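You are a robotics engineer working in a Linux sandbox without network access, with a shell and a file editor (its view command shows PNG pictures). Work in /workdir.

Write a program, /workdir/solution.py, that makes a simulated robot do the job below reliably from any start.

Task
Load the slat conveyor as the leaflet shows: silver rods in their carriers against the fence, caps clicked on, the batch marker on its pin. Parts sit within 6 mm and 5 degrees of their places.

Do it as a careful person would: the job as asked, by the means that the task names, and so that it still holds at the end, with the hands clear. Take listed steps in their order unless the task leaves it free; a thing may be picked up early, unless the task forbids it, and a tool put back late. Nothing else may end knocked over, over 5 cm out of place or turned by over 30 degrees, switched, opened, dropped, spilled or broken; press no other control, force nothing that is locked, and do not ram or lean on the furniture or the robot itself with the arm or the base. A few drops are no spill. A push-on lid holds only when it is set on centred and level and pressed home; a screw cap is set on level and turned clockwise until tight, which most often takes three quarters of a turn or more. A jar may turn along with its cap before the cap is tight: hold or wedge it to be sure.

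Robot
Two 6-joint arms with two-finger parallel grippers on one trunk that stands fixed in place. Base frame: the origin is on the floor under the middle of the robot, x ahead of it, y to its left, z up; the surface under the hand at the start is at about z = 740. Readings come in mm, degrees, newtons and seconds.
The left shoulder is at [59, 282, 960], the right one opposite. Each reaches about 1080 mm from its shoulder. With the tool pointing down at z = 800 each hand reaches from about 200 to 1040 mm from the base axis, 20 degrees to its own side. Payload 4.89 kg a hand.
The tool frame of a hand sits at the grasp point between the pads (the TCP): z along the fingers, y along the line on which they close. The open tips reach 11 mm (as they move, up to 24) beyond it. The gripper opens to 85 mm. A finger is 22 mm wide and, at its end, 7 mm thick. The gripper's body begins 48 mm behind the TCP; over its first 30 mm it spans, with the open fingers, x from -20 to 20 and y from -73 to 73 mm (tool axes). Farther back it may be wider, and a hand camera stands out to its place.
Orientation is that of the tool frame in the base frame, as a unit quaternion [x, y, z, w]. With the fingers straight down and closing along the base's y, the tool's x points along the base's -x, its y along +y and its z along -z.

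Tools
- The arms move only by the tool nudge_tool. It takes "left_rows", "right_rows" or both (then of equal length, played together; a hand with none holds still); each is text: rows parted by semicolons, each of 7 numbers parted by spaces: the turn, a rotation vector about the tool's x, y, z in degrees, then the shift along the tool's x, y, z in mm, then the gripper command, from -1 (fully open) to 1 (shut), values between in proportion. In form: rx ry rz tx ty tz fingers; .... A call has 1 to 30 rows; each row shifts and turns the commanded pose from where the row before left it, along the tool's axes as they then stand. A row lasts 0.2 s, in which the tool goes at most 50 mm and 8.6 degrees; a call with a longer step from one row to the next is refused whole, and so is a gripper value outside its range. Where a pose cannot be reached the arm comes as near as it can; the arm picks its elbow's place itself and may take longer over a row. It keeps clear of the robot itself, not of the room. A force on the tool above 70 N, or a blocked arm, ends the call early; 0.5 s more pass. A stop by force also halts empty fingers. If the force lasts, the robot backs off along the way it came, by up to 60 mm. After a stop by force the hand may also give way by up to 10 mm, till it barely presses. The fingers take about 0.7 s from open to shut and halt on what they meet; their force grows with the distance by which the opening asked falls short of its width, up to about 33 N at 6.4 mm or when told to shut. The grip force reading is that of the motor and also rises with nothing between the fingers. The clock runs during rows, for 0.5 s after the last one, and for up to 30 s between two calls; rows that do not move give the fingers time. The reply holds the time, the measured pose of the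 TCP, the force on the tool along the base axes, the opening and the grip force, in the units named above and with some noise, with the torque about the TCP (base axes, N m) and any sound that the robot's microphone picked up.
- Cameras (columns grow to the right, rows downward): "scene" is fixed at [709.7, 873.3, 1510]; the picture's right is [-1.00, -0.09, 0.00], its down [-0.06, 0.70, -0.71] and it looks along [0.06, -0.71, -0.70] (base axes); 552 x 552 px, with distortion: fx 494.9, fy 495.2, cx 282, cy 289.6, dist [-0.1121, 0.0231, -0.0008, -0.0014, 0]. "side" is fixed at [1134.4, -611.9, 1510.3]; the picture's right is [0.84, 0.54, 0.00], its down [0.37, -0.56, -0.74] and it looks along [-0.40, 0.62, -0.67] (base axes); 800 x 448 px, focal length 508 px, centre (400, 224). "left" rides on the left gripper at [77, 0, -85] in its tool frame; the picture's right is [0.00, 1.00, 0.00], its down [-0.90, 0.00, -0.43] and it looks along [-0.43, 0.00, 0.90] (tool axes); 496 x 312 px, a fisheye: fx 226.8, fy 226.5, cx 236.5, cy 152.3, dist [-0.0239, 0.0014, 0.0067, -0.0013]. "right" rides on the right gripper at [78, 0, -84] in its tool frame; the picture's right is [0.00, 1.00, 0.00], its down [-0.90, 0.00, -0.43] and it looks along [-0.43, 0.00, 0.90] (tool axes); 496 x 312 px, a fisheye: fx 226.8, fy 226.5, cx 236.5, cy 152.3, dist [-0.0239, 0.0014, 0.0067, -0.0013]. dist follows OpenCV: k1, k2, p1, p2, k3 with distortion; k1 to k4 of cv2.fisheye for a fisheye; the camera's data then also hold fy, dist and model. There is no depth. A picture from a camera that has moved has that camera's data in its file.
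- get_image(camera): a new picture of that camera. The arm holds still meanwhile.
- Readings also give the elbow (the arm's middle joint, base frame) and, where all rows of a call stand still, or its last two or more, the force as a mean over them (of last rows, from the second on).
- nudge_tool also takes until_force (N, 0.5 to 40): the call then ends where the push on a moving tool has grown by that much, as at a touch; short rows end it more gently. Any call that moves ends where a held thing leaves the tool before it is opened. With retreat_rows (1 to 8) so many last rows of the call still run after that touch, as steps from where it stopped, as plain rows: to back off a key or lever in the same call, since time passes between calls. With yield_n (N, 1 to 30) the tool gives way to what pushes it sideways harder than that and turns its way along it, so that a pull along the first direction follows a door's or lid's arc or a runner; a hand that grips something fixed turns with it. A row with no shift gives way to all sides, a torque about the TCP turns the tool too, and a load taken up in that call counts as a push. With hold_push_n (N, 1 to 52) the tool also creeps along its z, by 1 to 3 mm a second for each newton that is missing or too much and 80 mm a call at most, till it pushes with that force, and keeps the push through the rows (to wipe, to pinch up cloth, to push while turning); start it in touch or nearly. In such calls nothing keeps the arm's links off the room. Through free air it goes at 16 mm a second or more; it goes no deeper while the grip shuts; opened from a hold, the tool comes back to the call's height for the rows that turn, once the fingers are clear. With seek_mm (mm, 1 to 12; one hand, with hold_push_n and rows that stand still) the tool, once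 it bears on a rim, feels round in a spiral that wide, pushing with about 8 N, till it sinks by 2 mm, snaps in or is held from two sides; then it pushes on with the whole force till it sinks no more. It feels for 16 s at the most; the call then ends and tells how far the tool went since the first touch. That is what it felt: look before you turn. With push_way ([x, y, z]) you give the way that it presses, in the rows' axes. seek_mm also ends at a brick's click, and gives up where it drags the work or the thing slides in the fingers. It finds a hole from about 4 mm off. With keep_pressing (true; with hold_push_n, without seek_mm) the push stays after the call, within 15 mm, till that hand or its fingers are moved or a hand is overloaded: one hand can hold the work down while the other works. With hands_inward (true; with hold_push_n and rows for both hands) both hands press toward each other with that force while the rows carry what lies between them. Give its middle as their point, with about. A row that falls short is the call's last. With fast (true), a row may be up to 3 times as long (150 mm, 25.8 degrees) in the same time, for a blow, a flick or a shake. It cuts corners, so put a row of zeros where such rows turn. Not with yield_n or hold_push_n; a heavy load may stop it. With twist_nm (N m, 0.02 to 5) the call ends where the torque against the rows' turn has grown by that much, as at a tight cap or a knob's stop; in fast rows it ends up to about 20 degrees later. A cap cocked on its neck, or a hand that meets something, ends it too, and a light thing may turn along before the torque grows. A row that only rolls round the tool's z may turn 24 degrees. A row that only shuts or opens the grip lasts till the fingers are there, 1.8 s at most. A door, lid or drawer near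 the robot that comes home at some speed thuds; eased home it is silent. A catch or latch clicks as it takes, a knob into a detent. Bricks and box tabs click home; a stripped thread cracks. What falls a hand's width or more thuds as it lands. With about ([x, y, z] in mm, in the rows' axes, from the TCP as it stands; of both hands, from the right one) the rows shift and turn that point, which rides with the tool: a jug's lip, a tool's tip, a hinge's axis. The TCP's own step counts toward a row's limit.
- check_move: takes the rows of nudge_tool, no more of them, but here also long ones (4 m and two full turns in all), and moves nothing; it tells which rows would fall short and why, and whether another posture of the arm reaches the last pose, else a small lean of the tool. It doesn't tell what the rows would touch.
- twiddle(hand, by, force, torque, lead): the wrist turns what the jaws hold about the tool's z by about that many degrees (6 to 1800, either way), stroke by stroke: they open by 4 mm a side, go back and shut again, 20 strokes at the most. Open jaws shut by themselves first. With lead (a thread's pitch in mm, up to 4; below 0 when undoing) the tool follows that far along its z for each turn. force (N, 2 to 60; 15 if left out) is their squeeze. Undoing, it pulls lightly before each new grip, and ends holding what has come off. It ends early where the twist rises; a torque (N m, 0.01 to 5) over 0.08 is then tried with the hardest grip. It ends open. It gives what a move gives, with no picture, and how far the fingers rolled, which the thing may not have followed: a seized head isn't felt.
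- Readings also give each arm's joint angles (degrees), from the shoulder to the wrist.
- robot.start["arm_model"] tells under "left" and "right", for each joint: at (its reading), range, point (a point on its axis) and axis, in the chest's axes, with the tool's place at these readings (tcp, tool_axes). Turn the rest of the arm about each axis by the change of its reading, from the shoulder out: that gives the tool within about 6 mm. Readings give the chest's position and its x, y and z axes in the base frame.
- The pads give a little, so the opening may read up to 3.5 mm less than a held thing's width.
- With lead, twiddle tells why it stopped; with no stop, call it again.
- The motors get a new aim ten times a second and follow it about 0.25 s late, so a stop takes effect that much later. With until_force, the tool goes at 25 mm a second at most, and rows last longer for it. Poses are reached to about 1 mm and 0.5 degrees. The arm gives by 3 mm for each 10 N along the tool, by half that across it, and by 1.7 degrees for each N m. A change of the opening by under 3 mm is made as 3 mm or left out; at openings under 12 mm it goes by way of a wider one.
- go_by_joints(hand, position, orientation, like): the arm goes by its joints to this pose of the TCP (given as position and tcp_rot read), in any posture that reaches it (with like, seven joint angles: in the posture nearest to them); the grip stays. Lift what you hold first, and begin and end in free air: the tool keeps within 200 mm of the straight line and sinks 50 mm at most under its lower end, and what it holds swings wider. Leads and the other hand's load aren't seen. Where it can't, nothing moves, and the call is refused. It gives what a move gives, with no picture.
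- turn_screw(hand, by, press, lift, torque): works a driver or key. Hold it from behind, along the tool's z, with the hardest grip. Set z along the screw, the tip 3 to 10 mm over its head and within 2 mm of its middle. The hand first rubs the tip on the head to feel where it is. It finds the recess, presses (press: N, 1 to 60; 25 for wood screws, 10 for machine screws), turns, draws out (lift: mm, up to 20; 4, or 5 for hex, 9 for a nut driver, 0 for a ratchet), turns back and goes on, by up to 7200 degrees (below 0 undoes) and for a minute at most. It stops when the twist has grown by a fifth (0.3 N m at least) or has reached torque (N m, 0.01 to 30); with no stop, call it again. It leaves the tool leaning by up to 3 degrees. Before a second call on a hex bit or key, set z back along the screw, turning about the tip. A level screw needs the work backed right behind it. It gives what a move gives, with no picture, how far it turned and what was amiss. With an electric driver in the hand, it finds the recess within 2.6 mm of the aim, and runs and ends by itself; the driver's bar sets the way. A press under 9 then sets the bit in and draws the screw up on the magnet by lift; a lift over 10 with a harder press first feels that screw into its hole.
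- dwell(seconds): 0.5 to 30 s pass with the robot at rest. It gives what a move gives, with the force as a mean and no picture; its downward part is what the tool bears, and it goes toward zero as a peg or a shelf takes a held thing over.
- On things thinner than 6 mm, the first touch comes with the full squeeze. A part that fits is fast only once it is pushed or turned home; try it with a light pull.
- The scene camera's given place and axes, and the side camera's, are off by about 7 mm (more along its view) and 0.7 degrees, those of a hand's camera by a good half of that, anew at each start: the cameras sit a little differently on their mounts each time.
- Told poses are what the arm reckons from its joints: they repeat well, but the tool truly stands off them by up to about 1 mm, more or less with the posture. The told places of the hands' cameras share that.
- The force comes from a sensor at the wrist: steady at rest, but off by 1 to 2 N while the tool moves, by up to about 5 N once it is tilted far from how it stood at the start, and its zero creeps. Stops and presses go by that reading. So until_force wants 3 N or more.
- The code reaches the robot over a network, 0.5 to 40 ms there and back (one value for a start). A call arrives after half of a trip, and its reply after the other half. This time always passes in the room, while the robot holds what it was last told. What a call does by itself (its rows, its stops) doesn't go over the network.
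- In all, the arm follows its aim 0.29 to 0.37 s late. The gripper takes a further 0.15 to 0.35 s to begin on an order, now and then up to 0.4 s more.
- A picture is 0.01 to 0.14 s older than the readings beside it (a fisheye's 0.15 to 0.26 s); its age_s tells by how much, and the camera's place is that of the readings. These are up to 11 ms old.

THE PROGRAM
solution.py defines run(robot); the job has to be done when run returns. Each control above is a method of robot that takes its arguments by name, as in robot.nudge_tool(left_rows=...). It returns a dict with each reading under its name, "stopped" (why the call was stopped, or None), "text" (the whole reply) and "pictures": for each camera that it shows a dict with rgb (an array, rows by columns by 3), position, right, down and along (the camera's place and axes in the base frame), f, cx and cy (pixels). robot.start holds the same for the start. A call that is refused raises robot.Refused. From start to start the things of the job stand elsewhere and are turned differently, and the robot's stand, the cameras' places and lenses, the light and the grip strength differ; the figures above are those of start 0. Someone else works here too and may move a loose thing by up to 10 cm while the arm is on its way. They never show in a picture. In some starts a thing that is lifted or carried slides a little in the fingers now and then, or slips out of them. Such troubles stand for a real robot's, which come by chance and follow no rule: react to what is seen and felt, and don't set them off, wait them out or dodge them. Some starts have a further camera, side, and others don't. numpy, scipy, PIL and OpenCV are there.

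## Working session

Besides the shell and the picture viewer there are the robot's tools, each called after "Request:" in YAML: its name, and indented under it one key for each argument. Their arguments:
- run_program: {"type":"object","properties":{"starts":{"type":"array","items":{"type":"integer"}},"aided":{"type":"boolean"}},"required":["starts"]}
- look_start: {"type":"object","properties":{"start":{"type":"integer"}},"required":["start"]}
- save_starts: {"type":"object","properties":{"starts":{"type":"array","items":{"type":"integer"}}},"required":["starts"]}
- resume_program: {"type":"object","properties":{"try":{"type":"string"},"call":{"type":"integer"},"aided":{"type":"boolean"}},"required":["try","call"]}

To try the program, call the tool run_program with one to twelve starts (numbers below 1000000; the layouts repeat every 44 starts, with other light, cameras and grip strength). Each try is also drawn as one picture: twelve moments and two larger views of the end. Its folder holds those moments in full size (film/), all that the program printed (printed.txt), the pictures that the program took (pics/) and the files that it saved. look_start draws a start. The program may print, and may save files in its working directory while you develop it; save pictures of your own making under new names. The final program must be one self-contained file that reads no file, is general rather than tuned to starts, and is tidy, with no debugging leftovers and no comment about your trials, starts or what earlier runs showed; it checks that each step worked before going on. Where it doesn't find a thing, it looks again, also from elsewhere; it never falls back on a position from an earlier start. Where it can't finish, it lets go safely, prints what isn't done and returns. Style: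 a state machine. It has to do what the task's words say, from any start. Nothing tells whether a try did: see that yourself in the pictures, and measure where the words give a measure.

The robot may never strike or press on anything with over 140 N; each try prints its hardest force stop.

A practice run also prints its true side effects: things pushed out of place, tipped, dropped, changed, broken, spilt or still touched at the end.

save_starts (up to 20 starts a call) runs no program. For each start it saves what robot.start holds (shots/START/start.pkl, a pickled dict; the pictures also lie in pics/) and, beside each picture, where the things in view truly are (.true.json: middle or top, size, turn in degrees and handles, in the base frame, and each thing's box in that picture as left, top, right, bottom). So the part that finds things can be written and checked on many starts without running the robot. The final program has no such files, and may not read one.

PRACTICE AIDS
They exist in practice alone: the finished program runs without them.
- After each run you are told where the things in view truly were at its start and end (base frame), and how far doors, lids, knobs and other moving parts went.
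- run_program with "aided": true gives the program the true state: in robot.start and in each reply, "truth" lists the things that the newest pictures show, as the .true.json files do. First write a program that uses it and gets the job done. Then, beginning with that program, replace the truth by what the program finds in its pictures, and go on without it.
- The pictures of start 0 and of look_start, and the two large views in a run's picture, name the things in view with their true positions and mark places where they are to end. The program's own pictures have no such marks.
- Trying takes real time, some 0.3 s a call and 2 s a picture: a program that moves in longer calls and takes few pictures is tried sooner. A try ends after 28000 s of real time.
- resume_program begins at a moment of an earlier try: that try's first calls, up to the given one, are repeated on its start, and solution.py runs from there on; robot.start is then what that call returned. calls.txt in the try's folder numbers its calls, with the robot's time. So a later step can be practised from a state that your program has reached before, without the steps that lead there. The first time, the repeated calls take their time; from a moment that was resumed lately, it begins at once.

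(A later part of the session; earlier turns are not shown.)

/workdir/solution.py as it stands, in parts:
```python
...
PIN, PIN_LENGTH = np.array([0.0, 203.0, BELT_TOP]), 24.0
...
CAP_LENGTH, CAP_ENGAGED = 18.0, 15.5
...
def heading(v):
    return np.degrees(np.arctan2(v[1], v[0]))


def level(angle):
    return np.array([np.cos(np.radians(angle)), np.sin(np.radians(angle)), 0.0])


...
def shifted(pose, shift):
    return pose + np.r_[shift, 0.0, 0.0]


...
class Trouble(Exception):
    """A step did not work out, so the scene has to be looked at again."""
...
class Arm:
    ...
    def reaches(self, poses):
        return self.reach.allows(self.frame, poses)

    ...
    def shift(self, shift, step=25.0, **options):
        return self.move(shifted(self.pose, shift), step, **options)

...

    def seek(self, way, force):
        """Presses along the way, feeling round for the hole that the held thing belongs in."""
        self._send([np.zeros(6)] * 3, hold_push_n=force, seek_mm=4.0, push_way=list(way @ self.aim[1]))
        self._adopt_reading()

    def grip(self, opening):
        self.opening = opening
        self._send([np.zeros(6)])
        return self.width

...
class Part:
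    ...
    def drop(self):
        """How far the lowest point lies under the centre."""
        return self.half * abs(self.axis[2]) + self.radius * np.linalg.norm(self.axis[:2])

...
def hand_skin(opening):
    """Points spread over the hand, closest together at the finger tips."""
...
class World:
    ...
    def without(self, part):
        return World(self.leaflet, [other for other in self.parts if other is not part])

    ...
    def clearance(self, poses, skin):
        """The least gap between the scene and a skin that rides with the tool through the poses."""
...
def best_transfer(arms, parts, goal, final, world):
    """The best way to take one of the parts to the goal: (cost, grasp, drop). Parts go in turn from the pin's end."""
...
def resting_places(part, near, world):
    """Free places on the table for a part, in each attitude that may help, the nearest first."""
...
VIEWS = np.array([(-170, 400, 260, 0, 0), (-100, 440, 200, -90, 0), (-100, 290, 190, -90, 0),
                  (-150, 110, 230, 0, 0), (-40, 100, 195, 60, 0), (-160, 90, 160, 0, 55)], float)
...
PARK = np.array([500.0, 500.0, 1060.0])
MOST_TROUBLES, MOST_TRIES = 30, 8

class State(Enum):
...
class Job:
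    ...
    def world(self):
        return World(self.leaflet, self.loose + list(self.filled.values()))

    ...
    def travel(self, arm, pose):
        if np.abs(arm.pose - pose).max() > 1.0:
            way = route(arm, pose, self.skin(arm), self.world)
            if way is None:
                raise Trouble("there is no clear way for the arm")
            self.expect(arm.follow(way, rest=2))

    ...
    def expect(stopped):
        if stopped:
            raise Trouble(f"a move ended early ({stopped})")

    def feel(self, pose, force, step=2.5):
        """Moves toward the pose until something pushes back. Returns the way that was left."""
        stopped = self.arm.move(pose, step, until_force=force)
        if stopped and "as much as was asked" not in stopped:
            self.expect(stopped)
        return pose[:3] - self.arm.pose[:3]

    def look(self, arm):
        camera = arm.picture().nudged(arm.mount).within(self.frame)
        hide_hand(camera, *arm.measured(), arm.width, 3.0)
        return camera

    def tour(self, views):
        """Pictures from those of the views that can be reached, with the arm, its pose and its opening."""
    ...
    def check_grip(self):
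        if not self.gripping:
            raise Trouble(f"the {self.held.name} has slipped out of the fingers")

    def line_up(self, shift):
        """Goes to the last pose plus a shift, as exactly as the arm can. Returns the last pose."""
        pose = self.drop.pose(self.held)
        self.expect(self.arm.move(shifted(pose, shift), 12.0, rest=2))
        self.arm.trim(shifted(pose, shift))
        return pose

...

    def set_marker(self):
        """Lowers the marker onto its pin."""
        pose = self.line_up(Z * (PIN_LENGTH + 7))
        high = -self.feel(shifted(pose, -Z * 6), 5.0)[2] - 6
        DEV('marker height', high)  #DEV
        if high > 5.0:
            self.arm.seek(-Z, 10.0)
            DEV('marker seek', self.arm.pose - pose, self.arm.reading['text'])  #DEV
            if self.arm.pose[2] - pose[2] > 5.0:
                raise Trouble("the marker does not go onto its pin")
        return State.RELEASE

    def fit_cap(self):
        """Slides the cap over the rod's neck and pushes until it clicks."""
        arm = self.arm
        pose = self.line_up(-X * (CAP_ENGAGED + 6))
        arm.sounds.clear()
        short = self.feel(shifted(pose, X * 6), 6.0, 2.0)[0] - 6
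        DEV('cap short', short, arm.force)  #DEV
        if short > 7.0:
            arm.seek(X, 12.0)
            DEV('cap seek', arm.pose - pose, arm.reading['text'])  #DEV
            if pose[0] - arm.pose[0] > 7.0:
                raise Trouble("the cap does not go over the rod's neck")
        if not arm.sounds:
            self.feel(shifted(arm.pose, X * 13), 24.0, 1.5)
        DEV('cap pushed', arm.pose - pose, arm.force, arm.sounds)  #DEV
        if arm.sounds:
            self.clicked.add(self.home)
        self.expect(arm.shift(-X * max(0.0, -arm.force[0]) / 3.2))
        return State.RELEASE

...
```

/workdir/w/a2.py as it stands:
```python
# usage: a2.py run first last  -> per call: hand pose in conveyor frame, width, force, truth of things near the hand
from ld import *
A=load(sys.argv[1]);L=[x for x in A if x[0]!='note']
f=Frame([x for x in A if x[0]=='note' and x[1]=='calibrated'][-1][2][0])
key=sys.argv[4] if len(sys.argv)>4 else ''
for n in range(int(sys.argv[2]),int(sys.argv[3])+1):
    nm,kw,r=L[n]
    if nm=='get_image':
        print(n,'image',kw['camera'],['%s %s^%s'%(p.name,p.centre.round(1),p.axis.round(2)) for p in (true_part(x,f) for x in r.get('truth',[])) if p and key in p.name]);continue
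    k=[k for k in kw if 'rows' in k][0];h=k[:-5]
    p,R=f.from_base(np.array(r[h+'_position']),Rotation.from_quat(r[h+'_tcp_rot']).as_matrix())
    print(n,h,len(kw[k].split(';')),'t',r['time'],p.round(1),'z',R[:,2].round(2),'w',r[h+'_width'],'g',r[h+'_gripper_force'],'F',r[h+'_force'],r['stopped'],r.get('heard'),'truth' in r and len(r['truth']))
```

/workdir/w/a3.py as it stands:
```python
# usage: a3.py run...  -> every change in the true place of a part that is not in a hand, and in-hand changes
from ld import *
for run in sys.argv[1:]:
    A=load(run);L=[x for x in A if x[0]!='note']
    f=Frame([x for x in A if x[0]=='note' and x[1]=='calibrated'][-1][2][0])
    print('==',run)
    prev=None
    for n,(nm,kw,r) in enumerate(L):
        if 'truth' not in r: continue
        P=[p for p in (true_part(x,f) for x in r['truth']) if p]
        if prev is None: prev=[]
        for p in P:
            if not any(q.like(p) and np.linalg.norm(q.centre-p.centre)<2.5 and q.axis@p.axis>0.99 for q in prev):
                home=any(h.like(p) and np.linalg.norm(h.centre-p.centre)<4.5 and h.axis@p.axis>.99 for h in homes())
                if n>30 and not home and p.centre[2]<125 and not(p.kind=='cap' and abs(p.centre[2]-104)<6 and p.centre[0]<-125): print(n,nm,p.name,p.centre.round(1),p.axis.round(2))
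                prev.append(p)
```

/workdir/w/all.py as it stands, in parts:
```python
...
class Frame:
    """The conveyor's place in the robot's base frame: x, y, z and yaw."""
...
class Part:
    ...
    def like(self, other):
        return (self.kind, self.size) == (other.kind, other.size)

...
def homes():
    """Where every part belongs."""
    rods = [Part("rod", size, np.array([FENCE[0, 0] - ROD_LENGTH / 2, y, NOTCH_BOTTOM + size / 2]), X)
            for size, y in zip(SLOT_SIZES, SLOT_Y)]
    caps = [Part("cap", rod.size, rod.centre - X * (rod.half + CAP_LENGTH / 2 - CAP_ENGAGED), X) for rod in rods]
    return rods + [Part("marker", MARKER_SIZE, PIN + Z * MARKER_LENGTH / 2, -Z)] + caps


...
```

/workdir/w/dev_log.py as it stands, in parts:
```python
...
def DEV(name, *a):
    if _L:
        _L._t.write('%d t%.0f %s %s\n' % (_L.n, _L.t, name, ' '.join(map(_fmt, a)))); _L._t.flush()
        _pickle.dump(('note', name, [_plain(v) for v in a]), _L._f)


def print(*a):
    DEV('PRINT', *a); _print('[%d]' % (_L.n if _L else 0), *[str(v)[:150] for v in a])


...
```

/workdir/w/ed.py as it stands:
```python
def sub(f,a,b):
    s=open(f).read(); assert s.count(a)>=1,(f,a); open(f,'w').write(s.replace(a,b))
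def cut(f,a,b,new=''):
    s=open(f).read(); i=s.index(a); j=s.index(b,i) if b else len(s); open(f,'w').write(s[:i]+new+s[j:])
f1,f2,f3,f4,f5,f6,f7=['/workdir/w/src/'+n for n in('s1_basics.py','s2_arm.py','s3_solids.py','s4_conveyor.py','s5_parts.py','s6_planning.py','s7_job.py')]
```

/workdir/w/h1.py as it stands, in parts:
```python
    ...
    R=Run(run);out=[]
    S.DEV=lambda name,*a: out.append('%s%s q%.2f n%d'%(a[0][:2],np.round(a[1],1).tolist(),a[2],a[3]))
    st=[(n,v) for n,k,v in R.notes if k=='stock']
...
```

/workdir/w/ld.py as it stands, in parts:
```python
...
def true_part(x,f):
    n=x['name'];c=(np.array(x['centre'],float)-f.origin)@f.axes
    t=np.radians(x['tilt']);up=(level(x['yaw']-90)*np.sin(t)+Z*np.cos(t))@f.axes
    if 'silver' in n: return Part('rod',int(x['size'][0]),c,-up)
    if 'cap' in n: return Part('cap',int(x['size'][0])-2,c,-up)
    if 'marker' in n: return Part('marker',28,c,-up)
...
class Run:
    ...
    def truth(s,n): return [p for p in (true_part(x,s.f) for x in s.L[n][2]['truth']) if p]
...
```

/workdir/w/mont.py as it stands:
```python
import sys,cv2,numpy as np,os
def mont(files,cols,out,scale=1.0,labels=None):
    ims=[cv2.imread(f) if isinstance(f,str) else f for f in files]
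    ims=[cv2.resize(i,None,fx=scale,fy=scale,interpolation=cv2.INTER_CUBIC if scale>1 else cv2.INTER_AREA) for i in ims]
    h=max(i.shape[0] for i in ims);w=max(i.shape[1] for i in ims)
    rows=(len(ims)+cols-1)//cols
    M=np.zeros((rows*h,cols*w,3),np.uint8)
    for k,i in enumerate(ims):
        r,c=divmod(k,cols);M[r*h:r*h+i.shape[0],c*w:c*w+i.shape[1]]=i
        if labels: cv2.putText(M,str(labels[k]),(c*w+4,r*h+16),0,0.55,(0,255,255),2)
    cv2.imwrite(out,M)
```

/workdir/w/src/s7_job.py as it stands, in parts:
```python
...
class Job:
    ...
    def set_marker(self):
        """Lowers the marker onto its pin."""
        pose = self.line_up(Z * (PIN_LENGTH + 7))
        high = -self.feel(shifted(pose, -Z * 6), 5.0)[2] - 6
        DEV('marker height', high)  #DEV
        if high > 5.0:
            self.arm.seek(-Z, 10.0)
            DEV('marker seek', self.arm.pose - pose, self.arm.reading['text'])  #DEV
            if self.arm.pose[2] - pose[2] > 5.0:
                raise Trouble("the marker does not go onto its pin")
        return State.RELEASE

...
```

View /workdir/runs/011_start12/film.png

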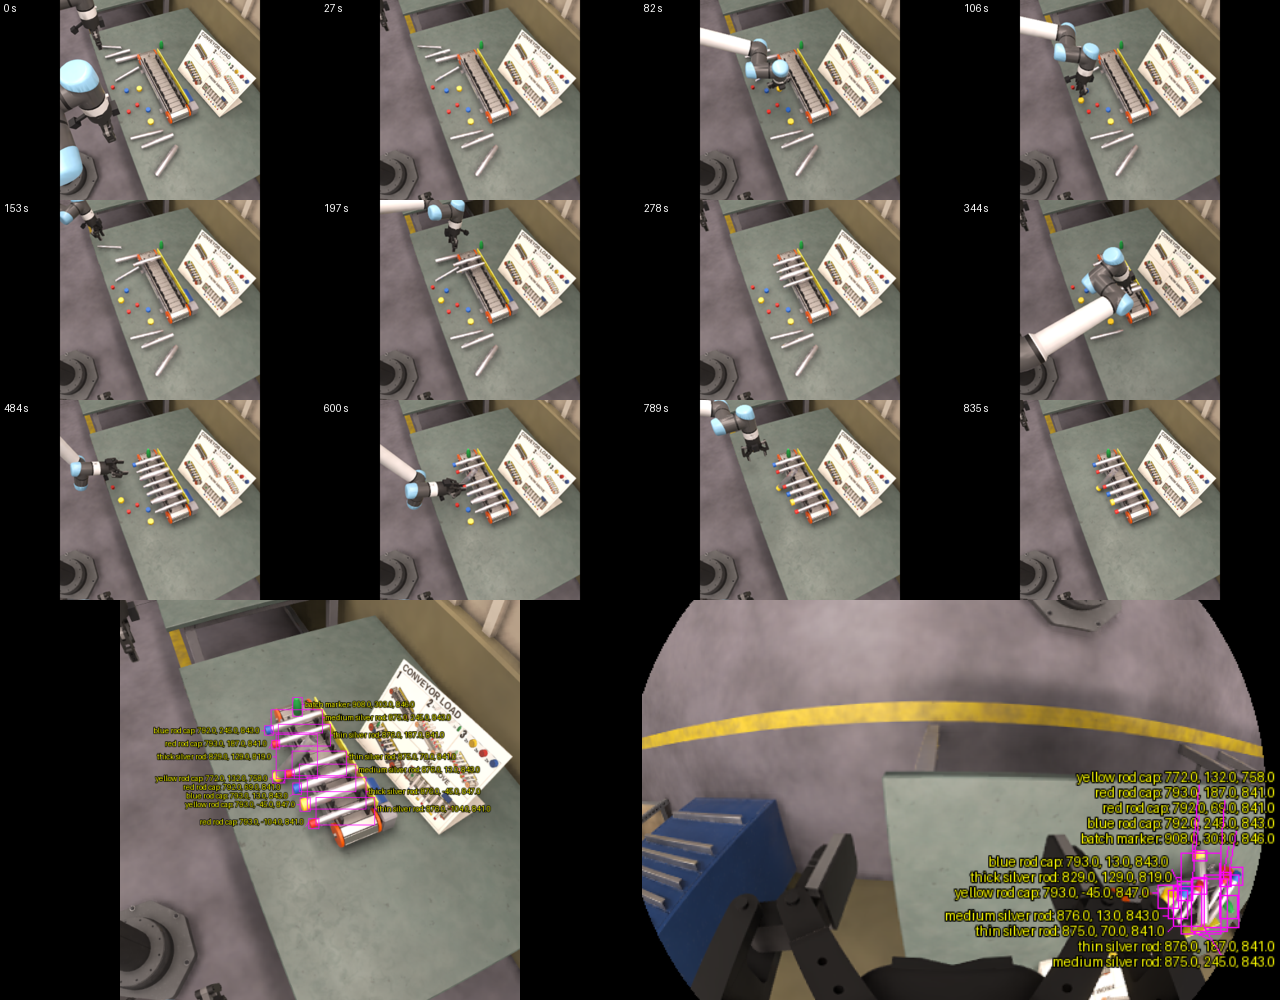

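```bash
cd /workdir/w; python3 a2.py 011_start12 323 330 | cut -c1-150; python3 - <<'E'
from ld import *
R=Run('011_start12')
for n in range(322,331): print(n,[(p.name,p.centre.round(1).tolist(),p.axis.round(2).tolist()) for p in R.truth(n) if p.size==32 and abs(p.centre[1]-29)<15])
E
cat ../runs/01[01]_start*/dev.txt | grep "cap short" | awk '{print int($5+0.5)}' | sort -n | uniq -c | tr '\n' ';'; echo; python3 a3.py 011_start11 | grep cap | head -12;  awk '($1>=36 && $1<=75) || ($1>=328 && $1<=400) || $1>500' ../runs/011_start11/dev.txt | grep -v -E "state| home " | cut -c1-330
```

```text
323 left 5 t 541.5 [-155.8   29.2  114.7] z [ 0.93 -0.01 -0.37] w 34.1 g 24.2 F [0.5, -1.0, 0.9] None None 15
324 left 15 t 543.5 [-147.5   29.4  114.6] z [ 0.93 -0.01 -0.37] w 34.1 g 23.6 F [1.0, -0.8, 1.0] stopped in row 7 (left hand): the force on the tool 
325 left 3 t 561.9 [-134.6   33.1  112.7] z [ 0.93 -0.02 -0.37] w 34.1 g 24.1 F [-5.2, -17.4, 2.6] None None 16
326 left 10 t 564.5 [-128.4   32.5  112.4] z [ 0.93 -0.02 -0.38] w 33.6 g 23.6 F [-24.6, -16.4, 2.5] None snap 16
327 left 2 t 565.5 [-128.5   32.6  112.3] z [ 0.93 -0.02 -0.38] w 33.6 g 23.5 F [-4.4, -19.1, 2.5] None None 16
328 left 1 t 567.6 [-128.6   32.   112.4] z [ 0.93 -0.02 -0.38] w 46.1 g 0.2 F [0.3, -0.9, 1.2] None None 16
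329 left 6 t 569.4 [-171.3   38.9  111.5] z [ 0.93  0.   -0.37] w 46.1 g 0.1 F [1.2, -1.4, 1.2] None None 15
330 left 1 t 571.0 [-171.3   38.8  111.5] z [ 0.93  0.   -0.37] w 85.2 g 0.0 F [1.2, -1.4, 1.0] None None 15
322 [('32 mm rod', [-33.0, 29.5, 107.5], [1.0, -0.0, -0.0]), ('yellow cap', [-150.0, 28.7, 107.5], [-1.0, 0.0, -0.0])]
323 [('32 mm rod', [-33.0, 29.5, 107.5], [1.0, -0.0, -0.0]), ('yellow cap', [-138.0, 28.7, 107.5], [-1.0, 0.0, -0.0])]
324 [('32 mm rod', [-32.0, 29.5, 107.5], [1.0, -0.0, -0.0]), ('yellow cap', [-129.0, 28.7, 107.5], [-1.0, 0.0, -0.0])]
325 [('32 mm rod', [-33.0, 30.5, 108.5], [1.0, -0.02, 0.03]), ('yellow cap', [-117.0, 32.7, 105.5], [-1.0, 0.0, 0.02])]
326 [('32 mm rod', [-32.0, 30.5, 107.5], [1.0, -0.02, 0.03]), ('yellow cap', [-115.0, 32.7, 105.5], [-1.0, 0.0, 0.03])]
327 [('32 mm rod', [-33.0, 30.5, 107.5], [1.0, -0.02, 0.03]), ('yellow cap', [-116.0, 32.7, 105.5], [-1.0, 0.0, 0.03])]
328 [('32 mm rod', [-32.0, 30.5, 107.5], [1.0, -0.02, -0.0]), ('yellow cap', [-115.0, 31.7, 107.5], [-1.0, 0.02, -0.0])]
329 [('32 mm rod', [-79.0, 29.6, 79.5], [0.68, -0.01, 0.73]), ('yellow cap', [-136.0, 32.7, 18.5], [-0.61, -0.31, 0.73])]
330 [('32 mm rod', [-79.0, 29.6, 79.5], [0.68, -0.01, 0.73]), ('yellow cap', [-136.0, 32.7, 18.5], [-0.61, -0.31, 0.73])]
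      1 -2;     45 0;     57 1;     12 2;      1 3;      3 4;      2 5;      1 8;      1 12;      4 13;      2 14;      1 15;      1 16;
39 nudge_tool blue cap [-103.1   35.6   97.9] [-0. -0. -1.]
40 nudge_tool blue cap [-241.9  -67.6    8.9] [-0. -0. -1.]
81 nudge_tool red cap [-126.8 -125.4   96.9] [-0. -0. -1.]
82 nudge_tool red cap [-265.5 -274.7   53.9] [-0.01 -0.02 -1.  ]
84 nudge_tool red cap [-264.5 -276.7   24.9] [-0.01 -0.02 -1.  ]
89 nudge_tool red cap [-265.5 -275.7    8.9] [-0.01 -0.03 -1.  ]
306 nudge_tool blue cap [-241.9  -66.6   97.9] [-0. -0. -1.]
314 nudge_tool blue cap [-123.4  144.6  104.9] [ 1.   -0.02 -0.07]
330 nudge_tool red cap [-130.5  227.6   10.9] [-0.33  0.94 -0.  ]
331 nudge_tool red cap [-75.6 247.7  10.9] [-0.12  0.99 -0.  ]
373 nudge_tool red cap [-189.8 -126.5   97.9] [-0. -0. -1.]
396 nudge_tool yellow cap [-249.1   24.4   97.9] [-0. -0. -1.]
38 t82 width blue cap 26.80 [ 0.  -0.4  0. ]
40 t89 STOP stopped in row 23 (left hand): the held thing left the tool; the commanded pose is now the measured one
40 t89 PRINT carry: a move ended early (stopped in row 23 (left hand): the held thing left the tool; the commanded pose is now the measured one)
70 t140 stock [909.1 100.2 740.1  -0.1] [104.4 -82.4  21. ] [25 mm rod@[-154.4  379.4   12.5]^[0.99, 0.13, 0.0], 20 mm rod@[-151.7  217.8   10. ]^[1.0, 0.01, 0.0], 20 mm rod@[-124.2  455.6   10. ]^[1.0, -0.04, 0.0], 32 mm rod@[-203.9  310.4   16. ]^[-1.0, -0.09, 0.0], 20 mm rod@[-125.7 -248.5   10. ]^[-0.93, 0.37, 0.0], 25 mm ro
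70 t140 plan 14 right red cap@[-126.2 -124.8    9. ]^[0.0, 0.0, -1.0] [-126.2 -132.9   29.1  -90.   -22. ] 46.00 drop(red cap@[-265. -275.    9.]^[-0.0, -0.0, -1.0] y0 False)
73 t156 inspect red cap@[-126.2 -124.8    9. ]^[0.0, 0.0, -1.0] fit(red cap@[-127.3 -123.8    9. ]^[0.0, 0.0, -1.0] q1.00 n46)
left_position: [904.3, 302.6, 856.8]
left_tcp_rot: [0.001, 0.983, 0.004, 0.186]
left_force: [1.3, 3.1, -0.2]
left_mean force: [-1.05, 1.91, 5.55]
left_ft_torque: [-0.39, -0.06, -0.13]
left_width: 28.1
left_gripper_force: 44.6
left_joint angles: [-1.1, 48.8, 0.0, 70.9, 141.1, 90.0, -1.3]
left_elbow: [380.1, 419.1, 1240.0]
right_position: [498.3, -498.1, 1062.3]
right_tcp_rot: [0.001, 1.0, -0.004, -0.002]
right_force: [-0.8, 0.4, -0.5]
right_mean force: [-0.89, 0.16, -0.27]
right_ft_torque: [-0.07, -0.13, 0.02]
right_width: 84.8
right_gripper_force: 0.0
right_joint angles: [-27.3, -8.0, 0.0, 109.3, 101.3, 90.6, -27.1]
right_elbow: [11.1, -386.9, 1381.2]
left joints allow a turn about the tool's z of: [170.0, -170.0]
the left tool went since the first touch: [-1.0, -0.5, 0.2]
chest position: [-0.0, 0.1, 960.1]
chest axes: [[1.0, 0.0, 0.0], [0.0, 1.0, 0.0], [0.0, 0.0, 1.0]]
stopped in row 3 (left hand): it sank and bears again, or is held from two sides; the commanded pose is now the measured one
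left_position: [772.1, 244.8, 855.8]
left_tcp_rot: [0.002, 0.847, -0.003, 0.532]
left_force: [-2.8, 4.1, 0.6]
left_mean force: [-7.15, 4.37, 0.57]
left_ft_torque: [-0.26, 0.09, -0.5]
left_width: 26.8
left_gripper_force: 44.8
left_joint angles: [4.6, 49.4, 0.0, 109.6, 223.2, 93.8, 2.0]
left_elbow: [381.3, 386.9, 1236.9]
right_position: [498.3, -498.1, 1062.3]
right_tcp_rot: [0.001, 1.0, -0.004, -0.002]
right_force: [-0.8, 0.2, -0.3]
right_mean force: [-0.83, 0.04, -0.27]
right_ft_torque: [-0.02, -0.13, 0.02]
right_width: 84.8
right_gripper_force: 0.1
right_joint angles: [-27.3, -8.0, 0.0, 109.3, 101.3, 90.6, -27.1]
right_elbow: [11.1, -386.9, 1381.2]
left joints allow a turn about the tool's z of: [170.0, -170.0]
the left tool went since the first touch: [5.5, -0.5, 0.8]
chest position: [-0.0, 0.1, 960.1]
chest axes: [[1.0, 0.0, 0.0001], [0.0, 1.0, 0.0], [-0.0001, 0.0, 1.0]]
stopped in row 3 (left hand): it sank and bears again, or is held from two sides; the commanded pose is now the measured one
329 t580 width red cap 22.10 [ 0.  -0.1 -0.3]
330 t582 STOP stopped in row 9 (left hand): the held thing left the tool; the commanded pose is now the measured one
330 t582 PRINT grasp: a move ended early (stopped in row 9 (left hand): the held thing left the tool; the commanded pose is now the measured one)
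359 t630 stock [909.1 100.2 740.1  -0.1] [104.4 -82.4  21. ] [red cap@[-264.6 -275.4    9. ]^[0.0, 0.0, -1.0], red cap@[-73.9 248.3  11. ]^[-0.07, 1.0, 0.0], red cap@[-189.6 -126.1    9. ]^[0.0, 0.0, -1.0], yellow cap@[-273.3 -189.3    9. ]^[0.0, 0.0, -1.0], yellow cap@[-246.4   24.6    9. ]^[0.0, 0.0, -1.0], blue cap@[-135.8  -
359 t630 plan 9 left red cap@[-189.6 -126.1    9. ]^[0.0, 0.0, -1.0] [-193.7 -119.1   29.1  120.   -22. ] 46.00 drop(red cap@[-115.2   87.   101.3]^[1.0, 0.0, 0.0] y0 True)
363 t651 inspect red cap@[-189.6 -126.1    9. ]^[0.0, 0.0, -1.0] fit(red cap@[-190.4 -126.9    9. ]^[0.0, 0.0, -1.0] q1.00 n46)
366 t654 inspect red cap@[-190.4 -126.9    9. ]^[0.0, 0.0, -1.0] fit(red cap@[-190.5 -127.3    9. ]^[0.0, 0.0, -1.0] q1.00 n46)
372 t662 width red cap 22.10 [ 0.5  0.6 -0.5]
375 t670 hold red cap@[-148.8   87.4  100.3]^[1.0, 0.0, 0.0] fit(red cap@[-148.4   88.2  100.7]^[1.0, 0.0, 0.04] q1.00 n14)
381 t679 cap short 2.15 [-1.1  5.2  0.7]
382 t681 heard snap
382 t681 cap pushed [-0.6  0.   0.   0.   0. ] [-1.1  5.   0.2] [snap]
387 t687 plan 10 left yellow cap@[-246.4   24.6    9. ]^[0.0, 0.0, -1.0] [-238.5   24.6   28.3    0.   -22. ] 58.00 drop(yellow cap@[-115.2   29.   107.3]^[1.0, 0.0, 0.0] y0 True)
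390 t692 inspect yellow cap@[-246.4   24.6    9. ]^[0.0, 0.0, -1.0] fit(yellow cap@[-246.5   24.4    9. ]^[0.0, 0.0, -1.0] q1.00 n46)
393 t695 inspect yellow cap@[-246.5   24.4    9. ]^[0.0, 0.0, -1.0] fit(yellow cap@[-246.5   24.4    9. ]^[0.0, 0.0, -1.0] q1.00 n46)
395 t699 width yellow cap 33.60 [ 0.1 -0.   0.4]
398 t705 hold yellow cap@[-149.4   29.5  106.5]^[1.0, 0.0, -0.01] fit(yellow cap@[-148.8   30.3  104.5]^[1.0, 0.0, 0.02] q0.86 n21)
511 t900 stock [909.1 100.2 740.1  -0.1] [104.4 -82.4  21. ] [red cap@[-73.9 248.2  11. ]^[-0.08, 1.0, 0.0]] [yellow cap@[-115.8 -145.3  107.6]^[1.0, 0.0, 0.0], 32 mm rod@[ -31.7 -145.   107.3]^[1.0, 0.0, 0.0], blue cap@[-115.2  -88.1  104.3]^[1.0, 0.0, 0.0], 25 mm rod@[-31.7 -87.  103.8]^[1.0, 0.0, 0.0], red cap@[-116.1  -29.4 
512 t912 PRINT Not done: the red cap 406 mm along from the pin is not home.
512 t912 end [[ 3.6  2.5 -2.4 -0.2 -0.1  0.1], [ 2.5 -2.8  0.9 -0.3  0.1  0.1]] [909.1 100.2 740.1  -0.1]
```

```bash
cd /workdir/w; sed -i "s/arm.reading\['text'\])  #DEV/arm.reading['text'].split('touch:')[-1][:20], arm.reading['stopped'])  #DEV/" src/s7_job.py; python3 - <<'E'
from ld import *
R=Run('011_start12')
for n in range(325,330): print(n,{k:v[:130] for k,v in R.L[n][1].items() if 'rows' in k},R.L[n][2]['stopped'])
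for run in sorted(glob.glob('/workdir/runs/01[01]_*')):
    R=Run(os.path.basename(run))
    for i,(n,k,v) in enumerate(R.notes):
        if (k=='cap short' and v[0]>3.4) or (k=='marker height' and v[0]>3):
            hold=[x for x in R.notes[:i] if x[1]=='hold'][-1];fit=hold[2][1]
            h=homes()[[x for x in R.notes[:i] if x[1]=='plan'][-1][2][0]]
            T=R.truth(n-1);cap=min([p for p in T if p.like(h)],key=lambda p:np.linalg.norm(p.centre-h.centre))
            rod=min([p for p in T if p.kind=='rod'],key=lambda p:np.linalg.norm(p.centre-h.centre-X*83))
            nx=[(x[1],np.round(x[2][0],1).tolist()) for x in R.notes[i+1:i+5] if 'seek' in x[1] or 'pushed' in x[1]]
            print(os.path.basename(run),n,h.name,'short %.1f'%v[0],'cap-home',(cap.centre-h.centre)[1:].round(1) if k=='cap short' else (cap.centre-h.centre)[:2].round(1),'rod-home',(rod.centre-h.centre)[1:].round(1),'fit',(fit[1][3]-hold[2][0][3]).round(1),'q%.2f n%d'%fit[2:],str(nx).replace(', ',','))
E
```

```text
325 {'left_rows': '0.0000 0.0000 0.0000 0.0000 0.0000 0.0000 1.0000; 0.0000 0.0000 0.0000 0.0000 0.0000 0.0000 1.0000; 0.0000 0.0000 0.0000 0.0000 0.'} None
326 {'left_rows': '0.4494 -0.0044 -1.1342 0.0000 0.0000 0.0000 1.0000; 0.0000 0.0000 0.0000 -0.5319 0.0373 1.3424 1.0000; 0.0000 0.0000 0.0000 -0.531'} None
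327 {'left_rows': '0.0000 0.0000 0.0000 0.0000 0.0000 0.0000 1.0000; 0.0000 0.0000 0.0000 2.8336 -0.1985 -7.1521 1.0000'} None
328 {'left_rows': '0.0000 0.0000 0.0000 0.0000 0.0000 0.0000 -0.0824'} None
329 {'left_rows': '0.0000 0.0000 0.0000 0.0000 0.0000 0.0000 -0.0824; 0.0000 0.0000 0.0000 5.5232 -0.3870 -13.9407 -0.0824; 0.0000 0.0000 0.0000 5.52'} None
010_start2 405 red cap short 13.9 cap-home [-0.6 -0.2] rod-home [ 0.4 -0.2] fit [ 0.4 -0.4 -0.9] q1.00 n17 [('cap seek',[-0.9,-1.4,-0.8,0.1,0.0]),('cap pushed',[4.7,-1.4,-0.8,0.1,0.0])]
010_start2 516 red cap short 5.5 cap-home [0.4 0.8] rod-home [ 0.4 -0.2] fit [ 0.6  0.2 -0.7] q0.77 n13 [('cap pushed',[7.5,0.0,0.0,0.0,0.0])]
010_start4 350 blue cap short 12.8 cap-home [ 0.3 -0.8] rod-home [ 1.2 -0.8] fit [ 0.5  0.4 -0.8] q1.00 n18 [('cap seek',[0.0,0.1,1.7,-0.0,-0.1]),('cap pushed',[13.0,0.1,1.7,-0.0,-0.1])]
010_start5 547 red cap short 12.6 cap-home [-0.8  0.4] rod-home [-0.1  0.4] fit [0.2 0.2 1. ] q0.62 n16 [('cap seek',[0.3,1.8,-3.5,-0.1,-0.5]),('cap pushed',[2.1,1.8,-3.5,-0.1,-0.5])]
010_start6 337 yellow cap short 16.2 cap-home [-1.8 -0.3] rod-home [-0.8 -0.3] fit [ 0.3  0.7 -0.6] q1.00 n17 [('cap seek',[-0.8,1.1,-0.8,0.0,-0.8]),('cap pushed',[12.2,1.1,-0.8,0.0,-0.8])]
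010_start6 381 blue cap short 14.8 cap-home [-0.8 -0.8] rod-home [-0.8 -0.8] fit [0.6 0.8 0.6] q0.88 n17 [('cap seek',[1.3,1.6,0.3,-0.1,0.2]),('cap pushed',[1.3,1.6,0.3,-0.1,0.2])]
010_start7 316 red cap short 13.8 cap-home [-0.7 -0.9] rod-home [-1.8 -0.9] fit [ 0.4  0.2 -0.5] q1.00 n17 [('cap seek',[-0.7,0.5,-0.5,-0.2,-0.4]),('cap pushed',[3.0,0.5,-0.5,-0.2,-0.4])]
010_start7 386 blue cap short 3.7 cap-home [-1.7 -1.4] rod-home [ 0.2 -1.4] fit [0.2 0.6 0.6] q1.00 n16 [('cap pushed',[9.3,0.0,0.0,0.0,0.0])]
011_start10 374 blue cap short 12.3 cap-home [-0.  -0.4] rod-home [-0.2 -0.4] fit [-0.1  0.4  2. ] q1.00 n16 [('cap seek',[0.4,1.0,2.4,0.1,0.6]),('cap pushed',[2.2,1.0,2.4,0.1,0.6])]
011_start11 291 marker short 24.5 cap-home [-0.5 -0.2] rod-home [-58.2  -3.3] fit [-0.7  0.3  1.4] q1.00 n32 [('marker seek',[-1.6,-0.3,1.5,0.1,0.7])]
011_start11 314 blue cap short 8.0 cap-home [-0.4  1.1] rod-home [-0.2 -0.9] fit [ 0.6  0.5 -1.7] q1.00 n19 [('cap seek',[-2.6,-0.1,1.0,-0.3,0.3]),('cap pushed',[-0.9,-0.1,1.0,-0.3,0.3])]
011_start11 425 red cap short 3.6 cap-home [-1.4 -0.4] rod-home [-0.2 -0.4] fit [ 0.8  0.6 -0.6] q1.00 n17 [('cap pushed',[-0.5,0.0,0.0,0.0,0.0])]
011_start12 324 yellow cap short 13.0 cap-home [-0.3  0.2] rod-home [0.5 0.2] fit [ 0.5 -0.3  0.3] q0.78 n23 [('cap seek',[-0.0,3.8,-2.3,-1.5,0.2]),('cap pushed',[13.0,3.8,-2.3,-1.5,0.2])]
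011_start14 225 marker short 23.7 cap-home [ 1.  -1.3] rod-home [-57.3  -2.1] fit [-0.7  0.6  0.6] q1.00 n32 [('marker seek',[-1.6,-0.2,0.7,0.0,1.0])]
011_start14 266 red cap short 4.9 cap-home [-0.4  1.8] rod-home [0.7 0.8] fit [ 0.5  0.6 -1.7] q1.00 n14 [('cap pushed',[8.1,0.0,0.0,0.0,0.0])]
011_start14 288 yellow cap short 3.9 cap-home [-1.4  1.8] rod-home [0.7 0.8] fit [ 0.4  1.2 -1.8] q0.93 n27 [('cap pushed',[9.1,0.0,0.0,0.0,0.0])]
011_start9 272 marker short 24.0 cap-home [ 1.7 -0.3] rod-home [-59.2  -2.5] fit [-1.2 -0.1  1.1] q1.00 n32 [('marker seek',[-2.0,0.2,0.6,0.1,0.9])]
011_start9 335 yellow cap short 12.8 cap-home [-0.9  0.4] rod-home [-0.2  0.4] fit [ 0.6 -0.2 -0.3] q1.00 n18 [('cap seek',[-0.1,0.8,2.0,-0.4,0.1]),('cap pushed',[12.9,0.8,2.0,-0.4,0.1])]
```

```bash
cd /workdir/w; cat > a6.py <<'E'
from ld import *
D={'cap':[],'marker':[]};FE=[]
for run in sorted(sum([glob.glob('/workdir/runs/'+a) for a in sys.argv[1:]],[])):
    R=Run(os.path.basename(run));est=R.f
    tf=Frame([np.rint((est.place[0]-8)/50)*50+8,np.rint(est.place[1]/50)*50,740,0]);FE.append(est.place-tf.place)
    for i,(n,k,v) in enumerate(R.notes):
        if k=='hold' and len(v)==2 and R.notes[i+1][2][0] in('FIT_CAP','SET_MARKER'):
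            h=homes()[[x for x in R.notes[:i] if x[1]=='plan'][-1][2][0]];arm=R.L[n][1]['camera']
            before,after=v[0][3],v[1][1][3]
            T=[p for p in (true_part(x,tf) for x in R.L[n][2]['truth']) if p and p.like(h)]
            if not T: continue
            t=min(T,key=lambda p:np.linalg.norm(p.centre-after))
            D[h.kind].append(np.r_[before-t.centre,after-t.centre,h.size,arm=='left',v[1][2]])
FE=np.array(FE);print('frame err',FE.mean(0),FE.std(0))
for k,d in D.items():
    d=np.array(d);print(k,len(d),'before',d[:,:3].mean(0),d[:,:3].std(0),'after',d[:,3:6].mean(0),d[:,3:6].std(0))
    for nm,m in [(s,d[:,6]==s) for s in (20,25,32)]+[('left',d[:,7]==1),('right',d[:,7]==0)]:
        if m.any(): print('  ',nm,m.sum(),d[m,:3].mean(0),d[m,:3].std(0),'|',d[m,3:6].mean(0),d[m,3:6].std(0))
    for w in (0.5,0.7): print('  mix',w,(w*d[:,3:6]+(1-w)*d[:,:3]).std(0))
E
python3 a6.py '01[01]_*'
```

```text
frame err [ 0.31  0.03 -0.42  0.04] [0.36 0.47 0.38 0.08]
cap 131 before [0.19 0.04 0.5 ] [0.78 0.53 0.79] after [0.66 0.3  0.16] [0.74 0.36 0.49]
   20 56 [0.17 0.05 0.54] [0.59 0.53 0.81] | [0.6  0.34 0.23] [0.56 0.33 0.46]
   25 37 [0.31 0.04 0.59] [0.97 0.56 0.86] | [0.73 0.23 0.21] [0.92 0.37 0.49]
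   32 38 [0.09 0.02 0.37] [0.81 0.47 0.68] | [0.67 0.31 0.03] [0.75 0.36 0.52]
   left 70 [0.19 0.07 0.7 ] [0.68 0.54 0.91] | [0.61 0.3  0.19] [0.66 0.36 0.51]
   right 61 [0.19 0.   0.28] [0.88 0.51 0.55] | [0.71 0.29 0.13] [0.81 0.35 0.47]
  mix 0.5 [0.75 0.38 0.51]
  mix 0.7 [0.74 0.35 0.46]
marker 19 before [0.31 0.03 0.11] [0.91 0.42 0.44] after [-0.24 -0.03  0.73] [0.68 0.32 0.45]
   left 19 [0.31 0.03 0.11] [0.91 0.42 0.44] | [-0.24 -0.03  0.73] [0.68 0.32 0.45]
  mix 0.5 [0.77 0.32 0.33]
  mix 0.7 [0.72 0.3  0.35]
```

```bash
cd /workdir/w; cat ../runs/01[01]_start*/dev.txt | grep "cap pushed" | grep -vc snap; python3 - <<'E'
from ed import *
cut(f2,"    def seek(self","    def grip(self")
cut(f7,"    def set_marker(self):","        if not arm.sounds:",'''    def thread(self, depth, force):
        """Pushes the held part over its pin or neck, trying places all round while it meets the rim."""
        way = self.drop.goal.axis
        across = np.array([np.cross(way, Y), Y])
        for offset in SEARCH @ across:
            pose = self.line_up(offset - way * (depth + 5))
            left = self.feel(shifted(pose, offset + way * 6), force, 1.8) @ way - 6
            DEV('threaded', self.held.name, offset, left, self.arm.force)  #DEV
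            if left < 7.0:
                return True
            self.expect(self.arm.shift(-way * max(depth + 5 - left, 3.0)))
            self.check_grip()
        return False

    def set_marker(self):
        """Lowers the marker onto its pin."""
        if not self.thread(PIN_LENGTH, 5.0):
            raise Trouble("the marker does not go onto its pin")
        return State.RELEASE

    def fit_cap(self):
        """Slides the cap over the rod's neck and pushes until it clicks."""
        arm = self.arm
        arm.sounds.clear()
        if not self.thread(CAP_ENGAGED, 10.0):
            raise Trouble("the cap does not go over the rod's neck")
''')
sub(f7,"DEV('cap pushed', arm.pose - pose,","DEV('cap pushed', arm.pose - self.drop.pose(self.held),")
sub(f7,"MOST_TROUBLES, MOST_TRIES =","""SEARCH = np.array([(0, 0), (1.6, 0), (-1.6, 0), (0, 1.6), (0, -1.6), (1.9, 1.9), (-1.9, -1.9), (1.9, -1.9), (-1.9, 1.9),
                   (3.3, 0), (-3.3, 0)])
MOST_TROUBLES, MOST_TRIES =""")
E
cat > exp_flip.py <<'E'

class Job(Job):
    def choose(self):
        if not hasattr(self, 'todo'):
            caps = [max([p for p in self.loose if p.kind == 'cap' and p.size == s], key=lambda p: -p.centre[0]) for s in (20, 25, 32)]
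            self.todo = [(c, 0) for c in caps]; self.last = None; self.done = []; self.stage = 0
        if self.last is not None:
            cap = self.loose[-1]; self.done.append(cap); self.last = None
            for k, yaw in enumerate((0, 0, 180, -180) if self.stage == 0 else (0, 0, 90, 0)):
                yaw = yaw + (heading(cap.axis) if self.stage == 0 else 0)
                pitch = (25, 0, 25, 25)[k] if self.stage == 0 else (-22, 0, -32, 25)[k]
                pose = np.r_[cap.centre + Z * (60 if self.stage == 0 else 100) - level(yaw) * (40 if self.stage == 0 else 0), yaw, pitch]
                if self.arm.reaches(pose) and self.world.clearance(pose, hand_skin(85.0)) > 8:
                    self.arm.grip(85.0)
                    try: self.travel(self.arm, pose); self.look(self.arm); DEV('peek', cap)
                    except Trouble: pass
        if not self.todo:
            self.tour(VIEWS); DEV('label', self.done)
            if self.stage == 1: return State.FINISH
            self.stage = 1; self.todo = [(c, 1) for c in self.done]; self.done = []
        cap, stage = self.todo.pop(0)
        self.home = next(h for h in self.homes if h.like(cap))
        others = self.world.without(cap)
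        for place in resting_places(cap, cap.centre, others):
            if place.upright == bool(stage):
                if stage: place.axis = Z
                cost, self.grasp, self.drop = best_transfer(self.arms, [cap], place, False, self.world)
                if self.grasp:
                    self.last = cap
                    return State.INSPECT
        print('no way', cap.name, stage)
        return State.CHOOSE
E
cat src/s*.py exp_flip.py dev_log.py > ../solution.py; python3 -m py_compile ../solution.py
```

```text
0
```

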